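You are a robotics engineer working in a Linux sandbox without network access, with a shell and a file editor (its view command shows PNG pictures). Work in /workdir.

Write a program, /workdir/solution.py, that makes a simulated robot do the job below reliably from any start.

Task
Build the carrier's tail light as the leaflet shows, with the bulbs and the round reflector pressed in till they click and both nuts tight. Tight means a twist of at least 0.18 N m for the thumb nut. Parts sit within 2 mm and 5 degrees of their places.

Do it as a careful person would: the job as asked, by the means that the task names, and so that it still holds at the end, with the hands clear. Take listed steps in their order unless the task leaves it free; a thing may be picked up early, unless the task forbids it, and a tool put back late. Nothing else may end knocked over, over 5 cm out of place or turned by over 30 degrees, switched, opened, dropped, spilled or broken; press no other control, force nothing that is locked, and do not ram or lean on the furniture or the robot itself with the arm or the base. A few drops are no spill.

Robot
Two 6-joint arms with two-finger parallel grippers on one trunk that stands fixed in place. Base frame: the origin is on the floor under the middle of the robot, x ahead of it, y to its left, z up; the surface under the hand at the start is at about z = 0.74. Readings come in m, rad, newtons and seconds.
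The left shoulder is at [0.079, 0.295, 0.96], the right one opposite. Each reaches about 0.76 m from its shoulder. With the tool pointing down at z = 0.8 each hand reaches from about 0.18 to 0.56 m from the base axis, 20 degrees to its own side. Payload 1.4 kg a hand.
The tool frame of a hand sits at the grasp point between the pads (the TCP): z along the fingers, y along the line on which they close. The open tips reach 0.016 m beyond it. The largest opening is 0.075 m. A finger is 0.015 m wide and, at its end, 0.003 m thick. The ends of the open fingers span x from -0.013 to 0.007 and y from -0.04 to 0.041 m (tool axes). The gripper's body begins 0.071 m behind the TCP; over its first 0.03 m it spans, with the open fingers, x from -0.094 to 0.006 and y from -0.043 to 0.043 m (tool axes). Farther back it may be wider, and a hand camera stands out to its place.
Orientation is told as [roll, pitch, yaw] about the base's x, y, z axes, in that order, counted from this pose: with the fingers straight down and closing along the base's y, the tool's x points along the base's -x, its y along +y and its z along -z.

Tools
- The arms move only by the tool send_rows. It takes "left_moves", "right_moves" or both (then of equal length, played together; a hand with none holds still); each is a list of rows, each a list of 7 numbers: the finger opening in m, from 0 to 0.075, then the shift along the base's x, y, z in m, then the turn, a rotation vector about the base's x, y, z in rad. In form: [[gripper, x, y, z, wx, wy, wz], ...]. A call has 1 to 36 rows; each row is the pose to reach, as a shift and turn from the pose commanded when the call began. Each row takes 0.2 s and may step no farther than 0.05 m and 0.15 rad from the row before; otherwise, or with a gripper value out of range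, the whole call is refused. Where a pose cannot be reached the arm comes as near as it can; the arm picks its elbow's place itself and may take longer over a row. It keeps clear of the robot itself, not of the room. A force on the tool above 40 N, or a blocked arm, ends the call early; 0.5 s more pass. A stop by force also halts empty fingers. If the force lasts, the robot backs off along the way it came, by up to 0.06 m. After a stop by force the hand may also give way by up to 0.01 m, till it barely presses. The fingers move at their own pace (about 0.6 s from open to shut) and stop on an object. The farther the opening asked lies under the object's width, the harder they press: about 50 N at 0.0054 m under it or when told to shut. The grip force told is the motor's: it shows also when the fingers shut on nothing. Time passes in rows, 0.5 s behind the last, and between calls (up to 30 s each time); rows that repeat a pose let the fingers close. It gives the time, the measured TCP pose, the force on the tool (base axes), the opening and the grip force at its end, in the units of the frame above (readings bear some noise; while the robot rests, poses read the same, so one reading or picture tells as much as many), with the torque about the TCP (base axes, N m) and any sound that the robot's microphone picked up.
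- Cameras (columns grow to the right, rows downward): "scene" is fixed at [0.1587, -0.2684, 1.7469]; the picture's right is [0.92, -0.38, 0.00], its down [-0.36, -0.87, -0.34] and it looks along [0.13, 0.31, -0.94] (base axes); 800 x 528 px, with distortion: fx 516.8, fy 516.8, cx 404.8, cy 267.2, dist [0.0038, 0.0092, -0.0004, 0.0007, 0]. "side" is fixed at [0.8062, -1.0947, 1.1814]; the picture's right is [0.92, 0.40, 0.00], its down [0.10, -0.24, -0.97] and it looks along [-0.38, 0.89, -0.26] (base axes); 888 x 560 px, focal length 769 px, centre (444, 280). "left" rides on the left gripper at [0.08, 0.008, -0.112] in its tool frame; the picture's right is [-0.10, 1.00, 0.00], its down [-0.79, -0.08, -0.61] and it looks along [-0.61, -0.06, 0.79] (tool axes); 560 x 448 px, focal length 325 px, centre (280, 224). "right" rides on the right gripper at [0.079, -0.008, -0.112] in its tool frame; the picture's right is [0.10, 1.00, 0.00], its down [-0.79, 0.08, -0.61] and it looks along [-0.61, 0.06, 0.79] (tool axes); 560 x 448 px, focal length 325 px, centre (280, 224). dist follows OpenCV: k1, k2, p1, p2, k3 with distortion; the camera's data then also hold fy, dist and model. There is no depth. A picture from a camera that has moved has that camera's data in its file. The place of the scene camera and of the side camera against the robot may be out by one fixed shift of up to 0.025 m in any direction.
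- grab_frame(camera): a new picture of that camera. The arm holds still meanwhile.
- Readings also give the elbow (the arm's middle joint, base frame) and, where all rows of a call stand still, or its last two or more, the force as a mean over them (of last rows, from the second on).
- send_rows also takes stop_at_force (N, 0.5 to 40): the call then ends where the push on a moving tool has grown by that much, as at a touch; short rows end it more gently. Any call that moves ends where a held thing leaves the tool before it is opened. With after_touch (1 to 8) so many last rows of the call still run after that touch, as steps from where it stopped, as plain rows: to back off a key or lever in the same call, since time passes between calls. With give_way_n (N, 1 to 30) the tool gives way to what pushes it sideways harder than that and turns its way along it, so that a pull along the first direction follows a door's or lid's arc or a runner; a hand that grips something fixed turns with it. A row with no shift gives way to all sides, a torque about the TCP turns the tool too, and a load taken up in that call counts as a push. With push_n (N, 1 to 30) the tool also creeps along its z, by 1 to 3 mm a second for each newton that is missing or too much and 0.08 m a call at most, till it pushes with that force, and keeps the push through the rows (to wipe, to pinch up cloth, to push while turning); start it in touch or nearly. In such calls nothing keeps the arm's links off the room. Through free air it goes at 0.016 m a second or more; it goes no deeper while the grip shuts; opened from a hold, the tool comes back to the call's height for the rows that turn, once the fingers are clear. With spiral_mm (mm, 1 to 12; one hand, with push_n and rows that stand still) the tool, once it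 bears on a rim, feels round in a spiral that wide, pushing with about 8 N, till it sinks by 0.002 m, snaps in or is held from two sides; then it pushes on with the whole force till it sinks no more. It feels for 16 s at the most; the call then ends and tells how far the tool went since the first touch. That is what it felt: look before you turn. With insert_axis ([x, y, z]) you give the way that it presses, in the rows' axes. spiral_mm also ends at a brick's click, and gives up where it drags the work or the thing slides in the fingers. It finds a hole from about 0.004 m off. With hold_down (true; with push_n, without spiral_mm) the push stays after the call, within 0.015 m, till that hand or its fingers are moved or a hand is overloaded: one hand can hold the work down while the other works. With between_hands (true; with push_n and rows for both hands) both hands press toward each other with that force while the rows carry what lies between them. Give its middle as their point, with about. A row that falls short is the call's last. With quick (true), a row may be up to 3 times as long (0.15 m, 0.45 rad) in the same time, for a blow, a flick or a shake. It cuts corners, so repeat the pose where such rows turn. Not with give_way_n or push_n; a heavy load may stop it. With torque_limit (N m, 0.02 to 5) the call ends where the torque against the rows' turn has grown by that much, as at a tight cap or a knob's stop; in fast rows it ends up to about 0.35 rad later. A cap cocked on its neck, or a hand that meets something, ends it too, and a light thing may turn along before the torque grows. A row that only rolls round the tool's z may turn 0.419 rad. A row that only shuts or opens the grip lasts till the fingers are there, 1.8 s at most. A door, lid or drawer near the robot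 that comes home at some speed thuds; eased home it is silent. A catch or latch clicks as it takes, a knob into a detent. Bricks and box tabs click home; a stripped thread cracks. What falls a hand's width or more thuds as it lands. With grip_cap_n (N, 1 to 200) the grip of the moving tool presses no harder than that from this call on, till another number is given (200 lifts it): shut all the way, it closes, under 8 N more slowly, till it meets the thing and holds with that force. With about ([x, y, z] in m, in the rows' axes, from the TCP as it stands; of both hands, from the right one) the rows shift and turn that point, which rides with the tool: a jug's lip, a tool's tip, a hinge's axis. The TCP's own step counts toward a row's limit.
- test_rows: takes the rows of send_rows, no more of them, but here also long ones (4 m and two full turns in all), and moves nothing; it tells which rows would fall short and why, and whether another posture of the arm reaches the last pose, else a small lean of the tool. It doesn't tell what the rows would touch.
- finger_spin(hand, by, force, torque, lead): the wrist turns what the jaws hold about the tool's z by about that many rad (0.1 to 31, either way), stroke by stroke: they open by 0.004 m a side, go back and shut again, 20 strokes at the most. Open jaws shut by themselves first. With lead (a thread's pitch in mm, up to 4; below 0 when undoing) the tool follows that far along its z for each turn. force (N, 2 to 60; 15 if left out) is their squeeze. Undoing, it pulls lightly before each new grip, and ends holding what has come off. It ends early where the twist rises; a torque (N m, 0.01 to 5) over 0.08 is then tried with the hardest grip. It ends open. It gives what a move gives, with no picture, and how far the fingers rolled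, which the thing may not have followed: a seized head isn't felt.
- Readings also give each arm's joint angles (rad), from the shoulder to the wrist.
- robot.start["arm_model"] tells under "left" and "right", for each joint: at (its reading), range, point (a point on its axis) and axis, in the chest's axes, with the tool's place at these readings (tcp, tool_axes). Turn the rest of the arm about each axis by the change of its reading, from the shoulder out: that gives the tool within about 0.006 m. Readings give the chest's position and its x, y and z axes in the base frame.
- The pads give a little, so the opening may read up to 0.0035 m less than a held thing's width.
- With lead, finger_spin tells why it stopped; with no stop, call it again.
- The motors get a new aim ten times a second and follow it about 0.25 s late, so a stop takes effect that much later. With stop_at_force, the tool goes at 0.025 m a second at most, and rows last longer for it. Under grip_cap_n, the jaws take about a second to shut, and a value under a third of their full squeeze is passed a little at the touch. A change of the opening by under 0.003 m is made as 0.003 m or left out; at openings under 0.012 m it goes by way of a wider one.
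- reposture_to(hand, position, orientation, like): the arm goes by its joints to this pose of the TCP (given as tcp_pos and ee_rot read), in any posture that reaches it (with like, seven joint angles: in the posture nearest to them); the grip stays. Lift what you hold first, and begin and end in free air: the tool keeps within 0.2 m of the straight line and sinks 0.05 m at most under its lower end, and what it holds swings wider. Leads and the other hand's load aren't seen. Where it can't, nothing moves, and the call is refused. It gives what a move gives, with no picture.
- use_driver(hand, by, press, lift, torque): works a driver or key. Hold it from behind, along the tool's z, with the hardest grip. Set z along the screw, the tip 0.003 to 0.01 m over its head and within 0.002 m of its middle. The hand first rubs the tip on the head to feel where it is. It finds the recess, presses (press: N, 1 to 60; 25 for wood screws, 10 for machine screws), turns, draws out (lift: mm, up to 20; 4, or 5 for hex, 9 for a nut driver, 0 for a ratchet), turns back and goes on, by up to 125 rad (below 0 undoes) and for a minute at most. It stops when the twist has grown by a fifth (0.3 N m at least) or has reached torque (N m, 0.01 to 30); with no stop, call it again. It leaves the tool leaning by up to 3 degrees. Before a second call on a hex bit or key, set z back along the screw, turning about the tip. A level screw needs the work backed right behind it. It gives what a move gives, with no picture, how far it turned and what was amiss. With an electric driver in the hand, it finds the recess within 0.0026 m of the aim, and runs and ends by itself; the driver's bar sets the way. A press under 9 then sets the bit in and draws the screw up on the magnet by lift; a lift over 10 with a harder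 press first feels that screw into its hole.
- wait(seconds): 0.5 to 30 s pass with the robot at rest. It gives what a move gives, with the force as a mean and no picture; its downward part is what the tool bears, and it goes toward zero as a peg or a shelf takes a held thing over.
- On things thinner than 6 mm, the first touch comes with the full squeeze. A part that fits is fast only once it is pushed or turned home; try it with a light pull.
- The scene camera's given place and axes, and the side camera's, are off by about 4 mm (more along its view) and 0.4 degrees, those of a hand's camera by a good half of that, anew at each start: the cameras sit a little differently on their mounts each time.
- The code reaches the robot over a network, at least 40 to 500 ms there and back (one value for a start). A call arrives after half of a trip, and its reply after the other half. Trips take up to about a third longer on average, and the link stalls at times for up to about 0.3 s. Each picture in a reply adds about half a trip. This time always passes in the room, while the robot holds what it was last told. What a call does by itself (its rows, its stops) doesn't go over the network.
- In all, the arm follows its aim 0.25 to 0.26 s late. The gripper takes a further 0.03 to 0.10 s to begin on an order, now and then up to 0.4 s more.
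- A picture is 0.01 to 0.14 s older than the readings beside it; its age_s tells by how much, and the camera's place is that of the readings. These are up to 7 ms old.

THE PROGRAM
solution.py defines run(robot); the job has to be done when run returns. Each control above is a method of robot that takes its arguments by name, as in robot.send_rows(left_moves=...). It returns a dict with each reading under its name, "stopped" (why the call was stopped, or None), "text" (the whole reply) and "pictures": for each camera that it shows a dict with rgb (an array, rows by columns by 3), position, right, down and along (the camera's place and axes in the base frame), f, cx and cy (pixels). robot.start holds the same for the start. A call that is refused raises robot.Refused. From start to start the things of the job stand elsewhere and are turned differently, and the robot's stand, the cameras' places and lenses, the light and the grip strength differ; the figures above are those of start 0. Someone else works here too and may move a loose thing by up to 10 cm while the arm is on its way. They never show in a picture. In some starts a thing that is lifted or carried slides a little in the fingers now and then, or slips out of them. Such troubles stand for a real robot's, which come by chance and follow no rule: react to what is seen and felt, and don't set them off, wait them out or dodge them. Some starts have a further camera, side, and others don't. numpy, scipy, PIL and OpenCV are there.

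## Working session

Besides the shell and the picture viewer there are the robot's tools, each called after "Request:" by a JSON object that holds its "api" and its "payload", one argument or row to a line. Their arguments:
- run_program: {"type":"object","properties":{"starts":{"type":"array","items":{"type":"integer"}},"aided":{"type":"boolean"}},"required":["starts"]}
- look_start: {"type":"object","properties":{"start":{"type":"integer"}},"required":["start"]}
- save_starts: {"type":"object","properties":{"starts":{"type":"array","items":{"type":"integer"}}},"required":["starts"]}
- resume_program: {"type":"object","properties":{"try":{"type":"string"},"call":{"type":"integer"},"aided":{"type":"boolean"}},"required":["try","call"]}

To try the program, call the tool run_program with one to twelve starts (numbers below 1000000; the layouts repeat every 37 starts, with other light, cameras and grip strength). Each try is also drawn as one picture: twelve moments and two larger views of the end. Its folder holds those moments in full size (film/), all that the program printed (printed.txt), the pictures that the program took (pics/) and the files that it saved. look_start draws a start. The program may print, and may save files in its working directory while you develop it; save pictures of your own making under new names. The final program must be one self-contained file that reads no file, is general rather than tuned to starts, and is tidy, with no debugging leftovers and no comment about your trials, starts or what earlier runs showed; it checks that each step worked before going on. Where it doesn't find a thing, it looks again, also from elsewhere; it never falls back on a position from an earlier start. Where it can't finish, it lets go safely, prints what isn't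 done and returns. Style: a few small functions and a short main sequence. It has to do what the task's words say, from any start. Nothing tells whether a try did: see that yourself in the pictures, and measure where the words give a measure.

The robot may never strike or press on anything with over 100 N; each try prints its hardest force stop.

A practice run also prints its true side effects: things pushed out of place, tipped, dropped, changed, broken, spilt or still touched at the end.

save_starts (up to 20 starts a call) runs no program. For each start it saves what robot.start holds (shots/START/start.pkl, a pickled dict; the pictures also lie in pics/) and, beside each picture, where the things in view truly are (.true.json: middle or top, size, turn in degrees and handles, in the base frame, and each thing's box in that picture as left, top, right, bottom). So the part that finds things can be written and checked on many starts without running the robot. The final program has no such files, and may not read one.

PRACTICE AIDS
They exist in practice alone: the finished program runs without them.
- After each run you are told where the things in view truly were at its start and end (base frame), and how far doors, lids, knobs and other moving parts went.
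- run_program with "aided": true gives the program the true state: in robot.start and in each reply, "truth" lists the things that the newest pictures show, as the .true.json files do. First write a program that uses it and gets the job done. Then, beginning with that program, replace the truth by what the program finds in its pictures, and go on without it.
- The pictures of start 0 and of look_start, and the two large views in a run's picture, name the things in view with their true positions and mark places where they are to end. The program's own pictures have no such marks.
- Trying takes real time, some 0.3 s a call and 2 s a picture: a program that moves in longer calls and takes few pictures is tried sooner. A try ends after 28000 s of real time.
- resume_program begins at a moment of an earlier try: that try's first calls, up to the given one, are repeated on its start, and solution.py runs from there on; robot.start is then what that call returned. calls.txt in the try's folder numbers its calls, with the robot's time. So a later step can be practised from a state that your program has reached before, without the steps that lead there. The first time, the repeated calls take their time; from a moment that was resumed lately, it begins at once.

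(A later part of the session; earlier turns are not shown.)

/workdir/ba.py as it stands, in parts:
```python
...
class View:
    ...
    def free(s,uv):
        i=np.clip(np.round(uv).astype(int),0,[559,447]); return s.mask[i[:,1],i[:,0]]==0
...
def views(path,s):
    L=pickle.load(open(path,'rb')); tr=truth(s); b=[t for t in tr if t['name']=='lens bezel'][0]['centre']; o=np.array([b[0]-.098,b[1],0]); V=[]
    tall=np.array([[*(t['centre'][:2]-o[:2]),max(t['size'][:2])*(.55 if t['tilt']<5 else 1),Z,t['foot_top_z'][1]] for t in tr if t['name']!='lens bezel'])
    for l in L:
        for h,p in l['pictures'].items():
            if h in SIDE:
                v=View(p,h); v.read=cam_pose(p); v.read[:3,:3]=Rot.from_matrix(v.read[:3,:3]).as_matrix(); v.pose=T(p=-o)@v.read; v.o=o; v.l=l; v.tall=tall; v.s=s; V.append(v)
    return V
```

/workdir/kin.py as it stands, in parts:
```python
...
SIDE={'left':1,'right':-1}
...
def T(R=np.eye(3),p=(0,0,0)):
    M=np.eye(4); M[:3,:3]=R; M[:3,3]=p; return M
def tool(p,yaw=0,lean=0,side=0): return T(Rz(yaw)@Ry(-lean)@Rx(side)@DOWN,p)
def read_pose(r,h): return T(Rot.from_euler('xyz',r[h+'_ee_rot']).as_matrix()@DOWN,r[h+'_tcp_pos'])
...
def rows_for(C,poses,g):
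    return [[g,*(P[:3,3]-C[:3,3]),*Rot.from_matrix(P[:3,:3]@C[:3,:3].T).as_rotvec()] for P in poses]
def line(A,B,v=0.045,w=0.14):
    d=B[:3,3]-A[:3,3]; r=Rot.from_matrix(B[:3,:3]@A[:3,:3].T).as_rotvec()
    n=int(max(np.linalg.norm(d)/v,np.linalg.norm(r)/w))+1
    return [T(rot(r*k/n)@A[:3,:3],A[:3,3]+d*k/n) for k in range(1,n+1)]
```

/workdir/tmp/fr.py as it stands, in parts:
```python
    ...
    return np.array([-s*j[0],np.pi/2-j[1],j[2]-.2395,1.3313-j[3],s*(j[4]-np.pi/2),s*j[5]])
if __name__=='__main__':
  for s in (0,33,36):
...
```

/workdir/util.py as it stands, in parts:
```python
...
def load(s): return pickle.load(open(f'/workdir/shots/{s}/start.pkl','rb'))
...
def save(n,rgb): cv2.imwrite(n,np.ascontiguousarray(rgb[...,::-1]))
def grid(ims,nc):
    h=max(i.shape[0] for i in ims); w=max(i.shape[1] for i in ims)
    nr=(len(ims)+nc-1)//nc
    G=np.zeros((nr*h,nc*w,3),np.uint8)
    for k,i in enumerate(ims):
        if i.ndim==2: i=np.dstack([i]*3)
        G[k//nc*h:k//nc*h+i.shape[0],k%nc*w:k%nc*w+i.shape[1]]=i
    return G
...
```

View /workdir/tmp/a.png

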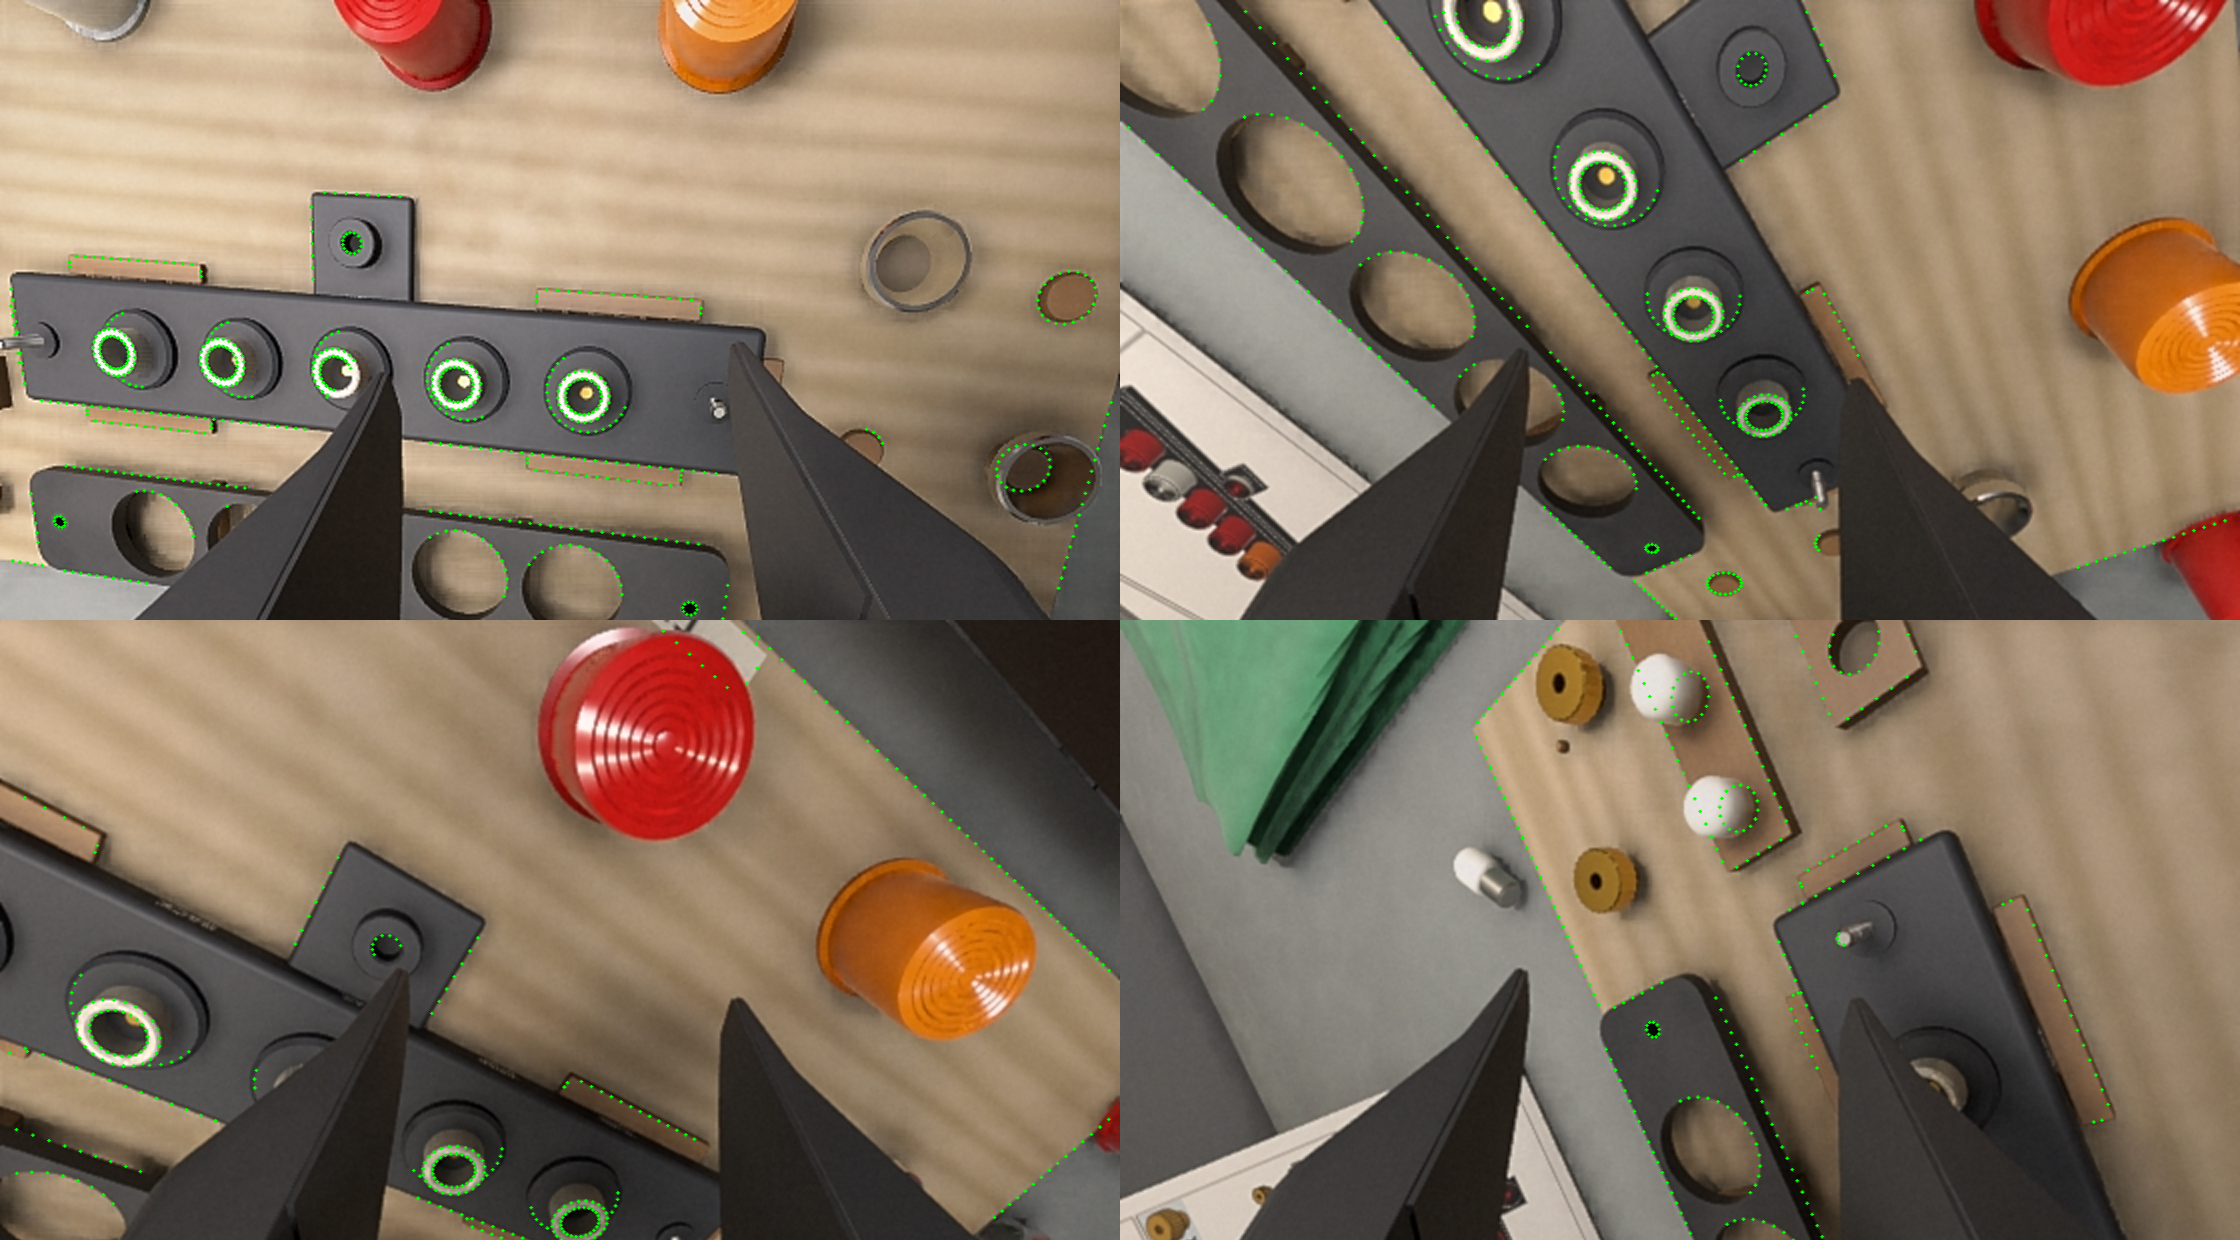

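```bash
cd /workdir; cat > tmp/k1.py <<'E'
from ba import *
from tmp.fr import qread,jac
from scipy.optimize import least_squares
np.set_printoptions(precision=1,suppress=True,linewidth=200)
p,V=pickle.load(open('tmp/ba.pkl','rb'))
seen={}
for v in V:
    for t in v[5]['truth']:
        if t['name'] not in ('lens bezel','orange lens','push-fit bulb','red lens','white lens','reflector cup'): seen[t['name'],v[0],tuple(t['centre'])]=t
for k,t in seen.items(): print(k[1],t)
def rv(R): return Rot.from_matrix(R).as_rotvec()
def grav(q,h):
    M,F=fk(q,h,True); pts=[((F[1][:3,3]+F[2][:3,3])/2,1.0,1),((F[2][:3,3]+F[3][:3,3])/2,.8,2),(F[4][:3,3],.4,3),((M@[-.044,0,-.11,1])[:3],.8,5)]
    ax=[F[0][:3,2],-F[1][:3,1],F[2][:3,1],-F[3][:3,1],F[4][:3,0],F[5][:3,2]]
    return np.array([sum(np.cross(P-F[i][:3,3],[0,0,-9.8*m])@ax[i] for P,m,k in pts if k>=i) for i in range(6)])
for s in (0,33,36):
  for h in SIDE:
    W=[v for v in V if v[0]==s and v[1]==h]
    X=np.mean([np.linalg.inv(read_pose(v[5],h))@v[2] for v in W],0); X[:3,:3]=Rot.from_matrix(X[:3,:3]).as_matrix()
    Q=np.array([ik(v[2]@np.linalg.inv(X),h) for v in W]); G=np.array([grav(q,h) for q in Q]); Tt=[T(p=v[4]+[.001,0,0])@v[3] for v in W]
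    def res(x,use):
        x=x*use; out=[]
        for q,g,M in zip(Q,G,Tt):
            N=fk(q+x[:6]+x[6:12]*g+x[18:24]*(q-Q.mean(0)),h)@T(rot(x[15:18]),x[12:15])@X
            out.append(np.r_[N[:3,3]-M[:3,3]+x[24:27],rv(N[:3,:3]@M[:3,:3].T)*.2])
        return np.array(out)*1e3
    for name,idx in (('none',[]),('off',[*range(6)]),('off+X',[*range(6),*range(12,18)]),('off+g+X',[*range(18)]),('all',[*range(27)])):
        use=np.zeros(27); use[idx]=1
        x=least_squares(lambda x:np.r_[res(x,use).ravel(),x*5],np.zeros(27),loss='soft_l1').x; r=res(x,use)
        print(s,h,name,np.median(np.abs(r),0)*1.5, (x*1e3)[idx] if name in('off+g+X',) else '')
    if s==0:
        dq=np.array([ik(M@np.linalg.inv(X),h) for M in Tt])-Q
        for a,b in list(zip(Q,dq))[:9]: print(a*57.3,b*1e3)
E
./py tmp/k1.py
```

```text
0 left none [ 7.5  3.6  2.6  5.   7.8 12.8] 
0 left off [2.1 3.3 1.3 1.6 1.4 0.5] 
0 left off+X [1.5 2.7 1.4 1.5 1.4 0.5] 
0 left off+g+X [1.2 2.2 1.1 1.7 0.4 0.5] [ 13.1 -18.8 -86.9 -34.8   9.5  16.1  -0.   -0.2  16.5   8.  -20.8  -0.   -2.5  -1.2   4.1   2.9   2.8 -16. ]
0 left all [0.5 0.8 0.9 1.6 0.7 0.5] 
[  0.1  62.6  82.5  17.6 -34.1 -76.3] [ -1.9 -26.1 -33.1 -31.4   1.8  48.1]
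[ -4.1 106.1 128.8  40.8 -10.9 -51.5] [  6.6 -41.  -11.9  -0.3  -3.2  40.2]
[ -0.1  59.3  76.5   7.5 -13.1 -12.6] [  2.5 -36.3 -42.9 -29.4  -1.4  40.5]
[-23.5  45.9  63.    2.1  -0.4  -2.7] [  9.  -34.8 -43.6 -31.7   8.2  36.9]
[-33.   48.3  64.5  -6.5  -0.8  -8.1] [ 16.4 -32.8 -31.2 -24.5  12.7  37.7]
[-41.8  31.3  39.7  -7.8  -1.4 -19. ] [ 14.7 -40.1 -48.8 -37.9  15.6  37.7]
[-17.1  74.5  94.1  18.5  -3.8  12.6] [ 12.1 -31.6 -26.2 -21.2   3.9  30.3]
[-2.6 37.2 49.6 -1.9  2.2 -0.8] [  5.8 -47.4 -72.9 -46.4  -6.9  36.2]
[  4.4  75.3 100.4  23.7  -9.1  79.8] [  9.5 -27.2 -16.5 -13.2  -1.4  34. ]
0 right none [ 7.4 10.3  4.3  6.   9.3  1.8] 
0 right off [2.6 2.8 1.9 1.6 1.2 0.5] 
0 right off+X [1.4 2.7 2.  1.2 1.2 0.9] 
0 right off+g+X [1.5 2.5 1.6 1.2 0.4 1. ] [-18.4 -31.  -66.5 -49.    3.2  12.6   0.   -1.1   9.6   7.8 -16.9 -12.   -0.   -3.2   0.1   3.9  -3.2 -12.4]
0 right all [0.7 0.4 1.1 0.9 0.4 0.7] 
[51.3 36.9 33.1  1.8 -0.6 -0.2] [-25.7 -31.3 -40.9 -59.6  -5.8  32.2]
[ 24.4  84.8 104.5  26.1   4.1  27.6] [-27.8 -23.3 -23.9 -40.2   1.7  36.9]
[ 29.3  57.6  87.    8.2  -0.6 -24.7] [-25.2 -18.4 -36.1 -50.1  -7.3  23.5]
[  5.7  78.3 111.4  37.    2.8  22.6] [-16.3 -20.  -28.  -42.4   7.3  24.9]
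[ 46.6  69.5  81.2  17.7 -10.3 -73.2] [-19.  -14.7 -11.  -42.5  -0.9  25.9]
[ 38.6  65.1  94.3  27.7   7.7 -59.1] [-21.  -14.3 -20.6 -51.3  -6.3  29.9]
[  8.5 106.7 138.8  42.6   0.3 -84. ] [ -2.6 -26.5 -15.4 -26.4  10.   13.5]
[  4.8  62.6  91.    9.6   5.2 -13.9] [-15.9 -19.7 -42.7 -53.1   4.9  17.5]
[  19.5   59.7   72.7   -6.4   13.5 -104.3] [-11.4 -33.8 -55.7 -56.6   1.7  13.6]
33 left none [ 5.3  7.6  5.4  5.2 13.6  3.5] 
33 left off [1.9 2.4 2.  1.  0.9 0.4] 
33 left off+X [1.5 2.8 1.8 0.7 0.7 0.4] 
33 left off+g+X [1.2 2.6 0.8 0.8 0.6 0.4] [  16.1  -44.  -103.7  -58.9   -9.1  -13.5   -0.    -2.    15.2    2.   -15.1    1.4    1.5    0.1   -0.2   -2.7    6.3   13.5]
33 left all [0.5 0.7 0.3 0.6 0.4 0.4] 
33 right none [7.7 3.4 6.  7.5 8.  1.8] 
33 right off [2.7 4.8 1.6 1.9 0.8 0.5] 
33 right off+X [1.8 3.9 2.6 1.4 1.  0.5] 
33 right off+g+X [2.2 2.3 1.1 1.4 0.8 0.5] [ -4.1 -41.3 -89.1 -46.7 -13.5   5.9  -0.   -2.4  15.1  -1.5 -28.6   2.7  -3.7  -1.2  -1.    1.5  -3.1  -5.9]
33 right all [0.4 0.9 0.6 1.2 0.5 0.5] 
36 left none [ 6.7  6.9  4.8  8.5 10.8 19.8] 
36 left off [2.7 3.3 1.1 1.6 1.4 0.7] 
36 left off+X [2.3 2.2 1.  1.9 1.1 0.7] 
36 left off+g+X [1.5 1.6 1.1 1.4 0.7 0.7] [ 28.9  -0.  -74.9 -14.2 -37.1  21.    0.    0.4  19.2   7.2  -7.1  -7.8   2.2  -0.5  -2.2   1.6   1.2 -20.9]
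36 left all [0.6 0.8 0.9 1.2 1.  0.7] 
36 right none [12.6  5.1  6.6  7.4 13.3  1.8] 
36 right off [1.1 2.9 2.3 1.  1.1 0.6] 
36 right off+X [1.  1.7 2.3 1.2 0.8 0.7] 
36 right off+g+X [1.  1.8 0.8 1.  0.9 0.6] [ 16.4  66.7  80.6  73.8 -10.4 -11.1   0.    4.7  -6.3  17.6  26.2  -3.    2.8   1.1  -1.4  -3.6   0.6  11.1]
36 right all [0.4 0.5 0.8 0.8 0.5 0.5] 
```

```bash
cd /workdir; cat > tmp/k2.py <<'E'
from ba import *
np.set_printoptions(precision=1,suppress=True,linewidth=200)
p,V=pickle.load(open('tmp/ba.pkl','rb'))
def rv(R): return Rot.from_matrix(R).as_rotvec()
def feats(q,h,cam,dq):
    M,F=fk(q,h,True); pts=[((F[1][:3,3]+F[2][:3,3])/2,1.0,1),((F[2][:3,3]+F[3][:3,3])/2,.8,2),(F[4][:3,3],.4,3),((M@[-.044,0,-.11,1])[:3],.8,5)]
    ax=[F[0][:3,2],-F[1][:3,1],F[2][:3,1],-F[3][:3,1],F[4][:3,0],F[5][:3,2]]
    g=np.array([sum(np.cross(P-F[i][:3,3],[0,0,-9.8*m])@ax[i] for P,m,k in pts if k>=i) for i in range(6)])
    J=[np.r_[np.cross(ax[i],cam-F[i][:3,3]),ax[i]] for i in range(6)]; f={}
    for i in range(6):
        f[f'off{i}']=[J[i]]; f[f'g{i}']=[J[i]*g[i]]; f[f'sg{i}']=[J[i]*np.tanh(g[i]*10)]; f[f'gain{i}']=[J[i]*q[i]]; f[f'sc{i}']=[J[i]*np.sin(q[i]),J[i]*np.cos(q[i])]; f[f'sc2{i}']=[J[i]*np.sin(2*q[i]),J[i]*np.cos(2*q[i])];f[f'dir{i}']=[J[i]*np.tanh(dq[i]*30)]
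    for i,X in enumerate([T(p=F[0][:3,3])]+F[:5]+[M]):
        f[f'T{i}']=[np.r_[X[:3,k],0,0,0] for k in range(3)]; f[f'R{i}']=[np.r_[np.cross(X[:3,k],cam-X[:3,3]),X[:3,k]] for k in range(3)]
    return f,np.array(J).T
D=[]
for s in (0,33,36):
  L=pickle.load(open(f'runs/004_start{s}/log.pkl','rb'))
  for h in SIDE:
    W=[v for v in V if v[0]==s and v[1]==h]
    X=np.mean([np.linalg.inv(read_pose(v[5],h))@v[2] for v in W],0); X[:3,:3]=Rot.from_matrix(X[:3,:3]).as_matrix()
    A=[];Y=[];JJ=[]
    for v in W:
        k=[i for i,l in enumerate(L) if l['clock']==v[5]['clock']][0]; pr=[l for l in L[:k] if l['h']==h][-1]['cmd']; ln=line(pr,L[k]['cmd'])
        q=ik(v[2]@np.linalg.inv(X),h); M=T(p=v[4]+[.001,0,0])@v[3]
        f,J=feats(q,h,v[2][:3,3],ik(ln[-1],h)-ik(([pr]+ln)[-2],h)); y=np.r_[M[:3,3]-v[2][:3,3],rv(M[:3,:3]@v[2][:3,:3].T)]
        A.append(np.array(sum(f.values(),[])).T); Y.append(y); JJ.append(J)
    D.append((np.array(A),np.array(Y),np.array(JJ)))
names=list(f); grp=np.concatenate([[i]*len(f[n]) for i,n in enumerate(names)])
var=np.full(len(names),.005**2); S0=np.diag([.0005]*3+[.002]*3)**2; jv=np.full(6,.002**2); Wt=[np.ones(len(d[1])) for d in D]; sv=np.diag(S0).copy()
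for it in range(80):
    num=np.zeros(len(names)); den=num.copy(); R=[];mus=[]; jn=np.zeros(6); sn=np.zeros(6); cnt=0
    for (A,Y,J),w in zip(D,Wt):
        Si=np.linalg.inv(np.diag(sv)+(J*jv)@J.transpose(0,2,1)); H=np.einsum('nai,nab,nbj->ij',A*w[:,None,None],Si,A,optimize=True)+np.diag(1/var[grp]); Cv=np.linalg.inv(H); mu=Cv@np.einsum('nai,nab,nb->i',A*w[:,None,None],Si,Y)
        r=Y-A@mu; m=np.einsum('na,nab,nb->n',r,Si,r); w[:]=np.where(m>25,25/m,1)**2 if it>3 else np.minimum(1,np.median(m)*3/m); R.append(r); mus.append(mu)
        num+=np.bincount(grp,mu**2); den+=np.bincount(grp,1-np.diag(Cv)/var[grp])
        RR=r[:,:,None]*r[:,None]+A@Cv@A.transpose(0,2,1); Z_=Si@RR@Si-Si
        jn+=np.einsum('n,nai,nab,nbi->i',w,J,Z_,J); sn+=np.einsum('n,naa->a',w,Z_); cnt+=w.sum()
    var=np.maximum(num/np.maximum(den,1e-9),1e-12); jv=jv+jv**2*jn/cnt; sv=sv+sv**2*sn/cnt
for i,n in enumerate(names):
    if var[i]>2e-4**2: print(n,round(var[i]**.5*1e3,1),np.array([m[grp==i] for m in mus]).ravel()*1e3)
print('joint noise',jv**.5*1e3,'white',sv**.5*1e3); print(np.median(np.abs(np.vstack(R)),0)*1500,[(w<.5).sum() for w in Wt])
E
./py tmp/k2.py
```

```text
sc20 0.3 [-0.   0.1 -0.  -0.   0.1  0.1  0.   0.1  0.   0.1 -0.1  0.1]
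dir0 2.0 [-2.2 -2.4 -1.6 -1.5 -1.9 -2. ]
off1 4.6 [-3.8 -3.5  0.7 -3.8 -3.7 -0.9]
g1 1.0 [1.2 1.1 1.1 1.1 0.6 1. ]
sg1 4.6 [ 3.8  3.5 -0.7  3.8  3.7  0.9]
dir1 0.4 [-0.6 -0.3 -0.3 -0.2 -0.3 -0.3]
off2 2.1 [ 0.9  1.3 -0.9  1.5  0.1  0.4]
g2 1.5 [1.4 1.8 0.2 1.2 1.6 1.3]
sg2 2.1 [ 0.9  1.3 -0.9  1.5  0.1  0.4]
off3 39.9 [-29.4 -34.4 -50.  -38.4 -15.4  57.3]
g3 6.2 [3.9 7.8 5.2 7.5 4.9 4.7]
sg3 2.4 [3.1 1.5 2.7 1.9 2.5 1.9]
gain3 1.6 [-0.8 -1.7 -1.  -1.   0.4 -0.8]
dir3 0.4 [-0.4 -0.2 -0.1 -0.1 -0.2 -0.5]
off4 21.1 [ -2.5  15.4 -14.3  -8.4 -46.3  -0.9]
g4 2.6 [0.6 0.6 0.7 0.7 0.2 0.4]
sg4 3.0 [4.  2.4 2.9 1.5 2.9 2.8]
gain4 3.3 [-2.  -2.5 -2.3 -3.2 -0.9 -2. ]
sc4 0.7 [-0.1 -0.  -0.1 -0.1 -0.1  0.  -0.1  0.2 -0.  -0.  -0.1 -0.1]
sc24 0.7 [-0.1 -0.1 -0.1 -0.2 -0.1  0.1 -0.2  0.6 -0.1  0.1 -0.1 -0.2]
dir4 1.1 [-0.4 -0.8 -0.8 -1.4 -1.2 -1.1]
off5 31.2 [ 45.   13.  -13.6   9.6  57.4  -5.5]
sg5 67.5 [ 20.  -19.5  -4.8 -54.   -3.6  13.4]
dir5 0.5 [-0.2 -0.3 -0.3  0.2 -0.7 -0.7]
T0 6.4 [  8.2   2.7  -3.4  10.7  -0.4  -3.5  11.3   0.9  -4.8  10.7   2.5  -4.4   5.1   5.5  -3.5 -12.9  -0.2   0.1]
R0 12.9 [ -1.4 -26.   -0.4  -0.4 -22.4  -6.5  -0.8 -14.3   3.4   3.3 -24.6  -1.8   0.  -22.5  14.6  -0.  -14.7  -1.3]
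T1 0.2 [-0.1 -0.  -0.  -0.1 -0.  -0.   0.1  0.  -0.  -0.2  0.1 -0.  -0.  -0.1 -0.   0.1 -0.2  0. ]
R1 0.8 [ 0.3  0.1 -0.  -0.7  0.1 -0.  -0.3 -0.   0.  -0.3  0.1 -0.  -0.2  0.1  0.1  0.7  0.  -0. ]
R5 0.5 [-0.  -0.4  0.   0.   0.1  0.  -0.  -0.2 -0.  -0.   0.2  0.  -0.  -0.1  0.  -0.   0.3 -0. ]
T6 2.1 [-3.  -0.2  2.8  2.  -2.4 -3.4  2.4  0.7 -2.  -1.1 -1.5 -3.   2.5  0.  -3.3  1.3  1.1 -0. ]
R6 2.9 [ 2.5  0.2 -0.4  3.3 -0.4  0.1 -2.8  5.5  0.1  0.6 -1.6  0.  -0.1  3.6 -0.5 -4.5  3.2 -0. ]
joint noise [1.3 0.2 0.2 0.4 0.5 0.4] white [0.2 0.3 0.3 0.8 0.9 0.5]
[0.3 0.5 0.2 0.8 0.9 1.7] [np.int64(2), np.int64(1), np.int64(0), np.int64(4), np.int64(3), np.int64(1)]
```

```bash
cd /workdir; cat > tmp/c1.py <<'E'
from ba import *
p,V=pickle.load(open('tmp/ba.pkl','rb'))
def allviews():
    out=[]
    for s in (0,33,36):
        L=pickle.load(open(f'runs/004_start{s}/log.pkl','rb'))
        for v in V:
            if v[0]==s:
                l=[l for l in L if l['clock']==v[5]['clock']][0]; w=View(l['pictures'][v[1]],v[1]); w.pose=v[3]; w.s=s; w.o=v[4]+[.001,0,0]; out.append(w)
    return out
def crop(v,P,half=.028,n=240):
    d=P-v.pose[:3,3]; D=np.linalg.norm(d); z=d/D; x=np.cross(z,[0,0,1]); x/=np.linalg.norm(x); y=np.cross(z,x); k=np.linspace(-half,half,n)
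    uv=v.uv(P+k[None,:,None]*x+k[:,None,None]*y).astype(np.float32); im=cv2.remap(v.rgb,uv[...,0],uv[...,1],cv2.INTER_CUBIC)
    cv2.putText(im,'%d %d'%(np.degrees(np.arccos(-z[2])),D*1e3),(2,14),0,.5,(0,255,255)); return im,np.degrees(np.arccos(-z[2])),D
if __name__=='__main__':
    W=allviews(); ims=[]
    for s,P in [(0,(.31,.257,.76)),(0,(.305,.37,.757)),(0,(.463,-.212,.757)),(0,(.247,-.208,.757)),(36,(.608,-.27,.752)),(33,(.64,-.277,.748)),(36,(.305,-.24,.757))]:
        c=[crop(v,np.array(P)-v.o,n=200) for v in W if v.s==s and v.free(v.uv(np.array([P])-v.o))[0]]
        c=sorted(sorted(c,key=lambda c:c[2])[:12],key=lambda c:c[1]); c=[c[int(k)] for k in np.linspace(0,len(c)-1,8)] if c else []
        ims+=[x[0] for x in c]
    save('tmp/a.png',grid(ims,8))
E
./py tmp/c1.py
```

```text
(no output)
```

View /workdir/tmp/a.png

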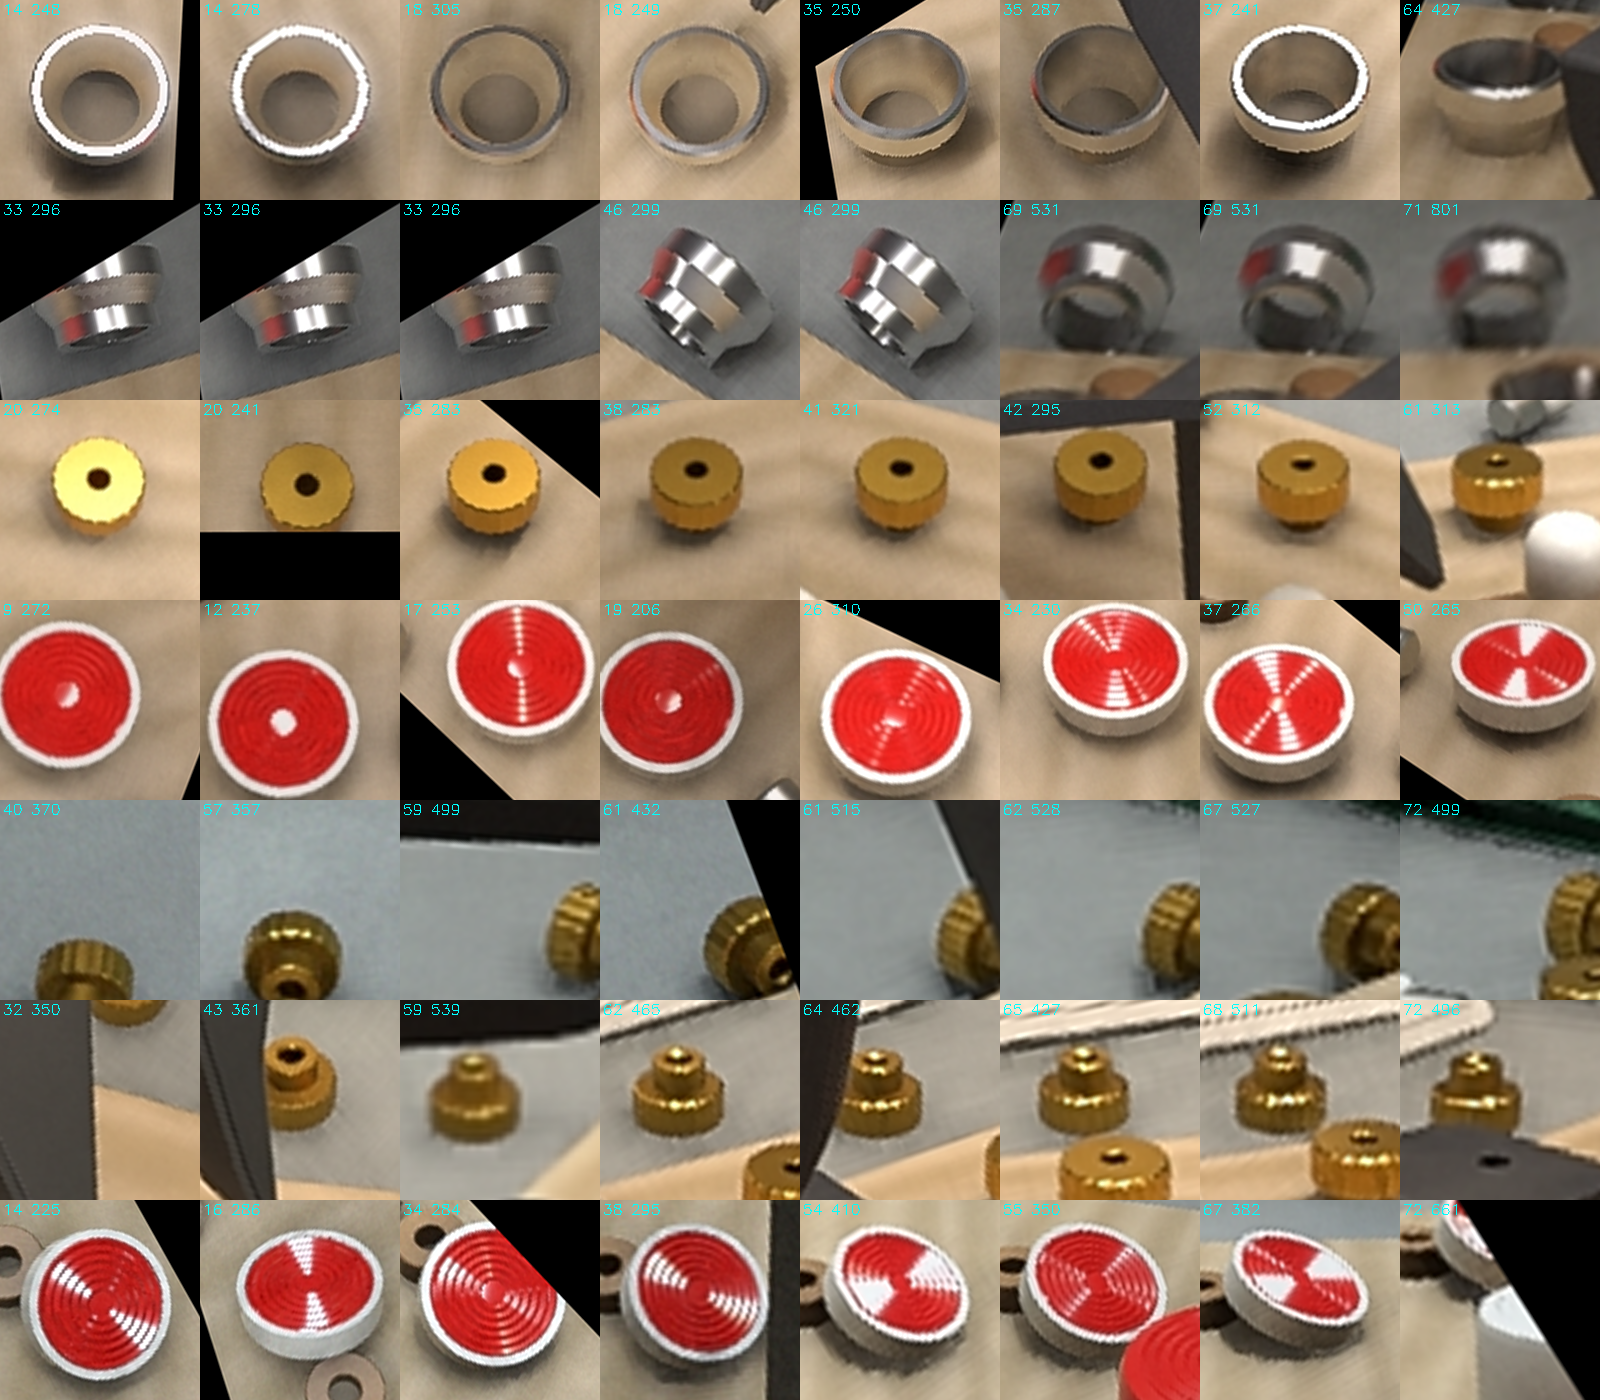

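```bash
cd /workdir
cat > solution.py <<'E'
import sys; sys.path.insert(0,'/workdir')
import numpy as np, pickle, time, os
from kin import *
np.set_printoptions(precision=1,suppress=True,linewidth=200)
LOG=[]
def run(robot):
    st=dict(robot.start); cmd={h:read_pose(st,h) for h in SIDE}; G={h:.075 for h in SIDE}
    def send(h,poses,tag='',**kw):
        a=read_pose(st,h); t=st['clock']
        r=robot.send_rows(**{h+'_moves':rows_for(cmd[h],poses,G[h])},**kw); d=poses[-1][:3,3]-cmd[h][:3,3]; cmd[h]=poses[-1]; st.update(r); b=read_pose(st,h)
        LOG.append({**r,'h':h,'cmd':cmd[h],'pictures':{},'tag':tag})
        if tag: print(tag,round(st['clock']-t,1),d*1e3,(b-a)[:3,3]*1e3,(cmd[h]-b)[:3,3]*1e3,r[h+'_contact_force'],r[h+'_grip_width'],r['stopped'] or '')
        return r
    def shot(c):
        r=robot.grab_frame(camera=c); LOG[-1]['pictures'].update({k:dict(v) for k,v in r['pictures'].items()})
    def by(h,d,n=1,hold=0): return [T(cmd[h][:3,:3],cmd[h][:3,3]+np.array(d)*1e-3*min(k/n,1)) for k in range(1,n+1+hold)]
    send('right',line(cmd['right'],tool([.27,-.46,.98]))); send('left',line(cmd['left'],tool([.3,.3,.98])))
    for h in SIDE:
        s=SIDE[h]; send(h,line(cmd[h],tool([.27,.27*s,.9])))
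        for g in (.075,.06,.045,.03,.015,0,.075):
            G[h]=g; send(h,[cmd[h]]*3); shot(h)
    send('right',line(cmd['right'],tool([.36,-.1,1.0],1.3,1.0)))
    for yaw in (-1.57,-.8,0,.8,1.57):
        send('left',line(cmd['left'],tool([.42,.2,.93],yaw))); shot('right'); shot('side')
    send('right',line(cmd['right'],tool([.27,-.46,.98])))
    h='left'; send(h,line(cmd[h],tool([.31,.12,.83])))
    for k in range(4): send(h,by(h,[0,0,0]),'zero')
    for ax in range(3):
        for sg in (1,-1):
            for k in range(6): send(h,by(h,np.eye(3)[ax]*sg*1.),'step')
    for ax in range(3):
        for sg in (1,-1): send(h,by(h,np.eye(3)[ax]*sg*4.,3,3),'slow')
    for f in (2,4,8):
        r=send(h,by(h,[0,0,-30],3),'air%d'%f,stop_at_force=f); cmd[h]=read_pose(st,h) if r['stopped'] else cmd[h]; send(h,by(h,[0,0,30],1),'up')
    G[h]=0; send(h,[cmd[h]]*3)
    for f in (3,8):
        r=send(h,by(h,[0,0,-90],6),'touch%d'%f,stop_at_force=f); print(r['text'][:400]); cmd[h]=read_pose(st,h); send(h,by(h,[0,0,0]),'zero'); send(h,by(h,[0,0,4]),'up')
        r=send(h,by(h,[0,0,0],1,14),'push',push_n=f*2); print(r['text'][:300]); cmd[h]=read_pose(st,h); send(h,by(h,[0,0,0]),'zero'); send(h,by(h,[0,0,20]),'up')
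    pickle.dump(LOG,open('log.pkl','wb'))
E
```

```text
(no output)
```

Request:
{"api": "run_program", "payload": {
  "starts": [0]
}}

```text
start 0: the program ran to its end; ended at 136 s after 115 calls; force stops 0; side effects: tail board is still touched; picture: runs/005_start0/film.png
truly, at the start (base frame, m): reflector cup middle [0.463, 0.322, 0.76], turned -90.0 degrees; orange lens middle [0.221, 0.174, 0.773], turned 143.0 degrees; reflector cup middle [0.52, 0.297, 0.756], turned 88.0 degrees; red lens middle [0.223, 0.051, 0.773], turned 91.0 degrees; reflector cup middle [0.391, 0.322, 0.76], turned -90.0 degrees; red lens middle [0.254, -0.33, 0.769], turned -54.0 degrees; reflector cup middle [0.31, 0.257, 0.76], turned 57.0 degrees; white lens middle [0.206, -0.108, 0.773], turned 121.0 degrees; reflector cup middle [0.305, 0.37, 0.757], turned -161.0 degrees; red lens middle [0.211, 0.37, 0.769], turned 144.0 degrees; lens bezel middle [0.47, 0.02, 0.763], turned -90.0 degrees; push-fit bulb middle [0.4, -0.206, 0.767], turned -90.0 degrees; push-fit bulb middle [0.4, -0.248, 0.767], turned -90.0 degrees; push-fit bulb middle [0.541, -0.251, 0.749], turned 123.0 degrees; push-fit bulb middle [0.198, -0.198, 0.758], turned -6.0 degrees; push-fit bulb middle [0.372, -0.287, 0.758], turned 87.0 degrees
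truly, at the end (base frame, m): reflector cup middle [0.463, 0.322, 0.76], turned -90.0 degrees; orange lens middle [0.221, 0.174, 0.773], turned 143.0 degrees; reflector cup middle [0.52, 0.297, 0.756], turned 88.0 degrees; red lens middle [0.223, 0.051, 0.773], turned 91.0 degrees; reflector cup middle [0.391, 0.322, 0.76], turned -90.0 degrees; red lens middle [0.254, -0.33, 0.769], turned -54.0 degrees; reflector cup middle [0.31, 0.257, 0.76], turned 57.0 degrees; white lens middle [0.206, -0.108, 0.773], turned 121.0 degrees; reflector cup middle [0.305, 0.37, 0.757], turned -161.0 degrees; red lens middle [0.211, 0.37, 0.769], turned 144.0 degrees; lens bezel middle [0.47, 0.02, 0.763], turned -90.0 degrees; push-fit bulb middle [0.4, -0.206, 0.767], turned -90.0 degrees; push-fit bulb middle [0.4, -0.248, 0.767], turned -90.0 degrees; push-fit bulb middle [0.541, -0.251, 0.749], turned 123.0 degrees; push-fit bulb middle [0.198, -0.195, 0.758], turned 83.0 degrees; push-fit bulb middle [0.374, -0.287, 0.759], turned 0.0 degrees
.0749 
touch3 1.1 [  0.   0. -90.] [ 0.3  0.1 -0.4] [  3.1   0.7 -88.8] [-0.4, -0.7, 0.2] 0.0 stopped in row 1 (left hand): the force on the tool changed by as much as was asked; the commanded pose now lies on the row's line, as far along as the tool got
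clock: 116.4
left_tcp_pos: [0.3084, 0.1195, 0.8843]
left_ee_rot: [0.002, 0.005, 0.002]
left_contact_force: [-0.4, -0.7, 0.2]
left_ft_torque: [-0.05, -0.02, -0.02]
left_grip_width: 0.0
left_gripper_force: 35.3
left_joint angles: [0.552, 0.337, 0.0, 1.817, 0.995, 1.569, 0.553]
left_elbow: [0.1512, 0.2438, 1.2088]
right_tcp_pos: [0.273, -0.461, 0.9805]
right_ee_rot: [-0.002, -0.011, 0.002]
right_cont
zero 0.9 [0. 0. 0.] [ 0.6 -1.1  0. ] [-0.6  1.1  0. ] [1.0, 0.1, -0.7] 0.0 
up 1.0 [0. 0. 4.] [-0.8  1.2  2.4] [ 0.2 -0.1  1.6] [0.1, 0.1, -1.7] 0.0 
push 3.7 [0. 0. 0.] [  1.7  -1.4 -41.8] [-1.5  1.3 43.4] [-0.4, -0.1, 1.6] 0.0 
clock: 122.0
left_tcp_pos: [0.3099, 0.1182, 0.8449]
left_ee_rot: [-0.005, -0.005, 0.002]
left_contact_force: [-0.4, -0.1, 1.6]
left_mean force: [0.46, -0.28, 2.83]
left_ft_torque: [0.0, 0.03, -0.01]
left_grip_width: 0.0
left_gripper_force: 35.1
left_joint angles: [0.553, 0.393, 0.0, 1.906, 0.834, 1.
zero 1.0 [0. 0. 0.] [-0.1  0.   0.1] [ 0.1  0.  -0.1] [0.6, -0.6, 1.6] 0.0 
up 1.0 [ 0.  0. 20.] [-1.3  1.2 14.1] [ 1.4 -1.2  5.8] [-1.5, 0.2, -3.6] 0.0 
touch8 4.3 [  0.   0. -90.] [  1.3  -2.2 -83.9] [ 0.1  1.  -0.3] [0.8, 0.5, 0.4] 0.0 
clock: 128.3
left_tcp_pos: [0.3098, 0.1172, 0.7752]
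left_ee_rot: [-0.003, -0.004, 0.002]
left_contact_force: [0.8, 0.5, 0.4]
left_ft_torque: [-0.03, 0.04, 0.06]
left_grip_width: 0.0
left_gripper_force: 35.5
left_joint angles: [0.555, 0.55, 0.0, 1.997, 0.59, 1.569, 0.557]
left_elbow: [0.1938, 0.217, 1.1851]
right_tcp_pos: [0.273, -0.461, 0.9806]
right_ee_rot: [-0.002, -0.011, 0.002]
right_contact_f
zero 1.0 [0. 0. 0.] [-0.2  0.   0.1] [ 0.2  0.  -0.1] [0.1, -0.2, 1.6] 0.0 
up 0.9 [0. 0. 4.] [-0.4  1.1  0.7] [ 0.6 -1.1  3.2] [-0.6, -2.3, -3.5] 0.0 
push 3.8 [0. 0. 0.] [  1.2  -1.8 -12.1] [-0.6  0.7 15.3] [-3.0, 2.3, 17.0] 0.0 
clock: 134.0
left_tcp_pos: [0.3104, 0.1165, 0.7639]
left_ee_rot: [-0.005, 0.0, -0.002]
left_contact_force: [-3.0, 2.3, 17.0]
left_mean force: [-1.94, 1.3, 13.36]
left_ft_torque: [0.05, -0.18, 0.02]
left_grip_width: 0.0
left_gripper_force: 35.6
left_joint angles: [0.555, 0.585, 0.0, 1.998, 0.557, 1.5
zero 0.9 [0. 0. 0.] [0. 0. 0.] [0. 0. 0.] [-2.8, 2.5, 16.7] 0.0 
up 1.0 [ 0.  0. 20.] [0.4 0.  1.7] [-0.4  0.  18.3] [1.2, -1.3, 4.4] 0.0
```

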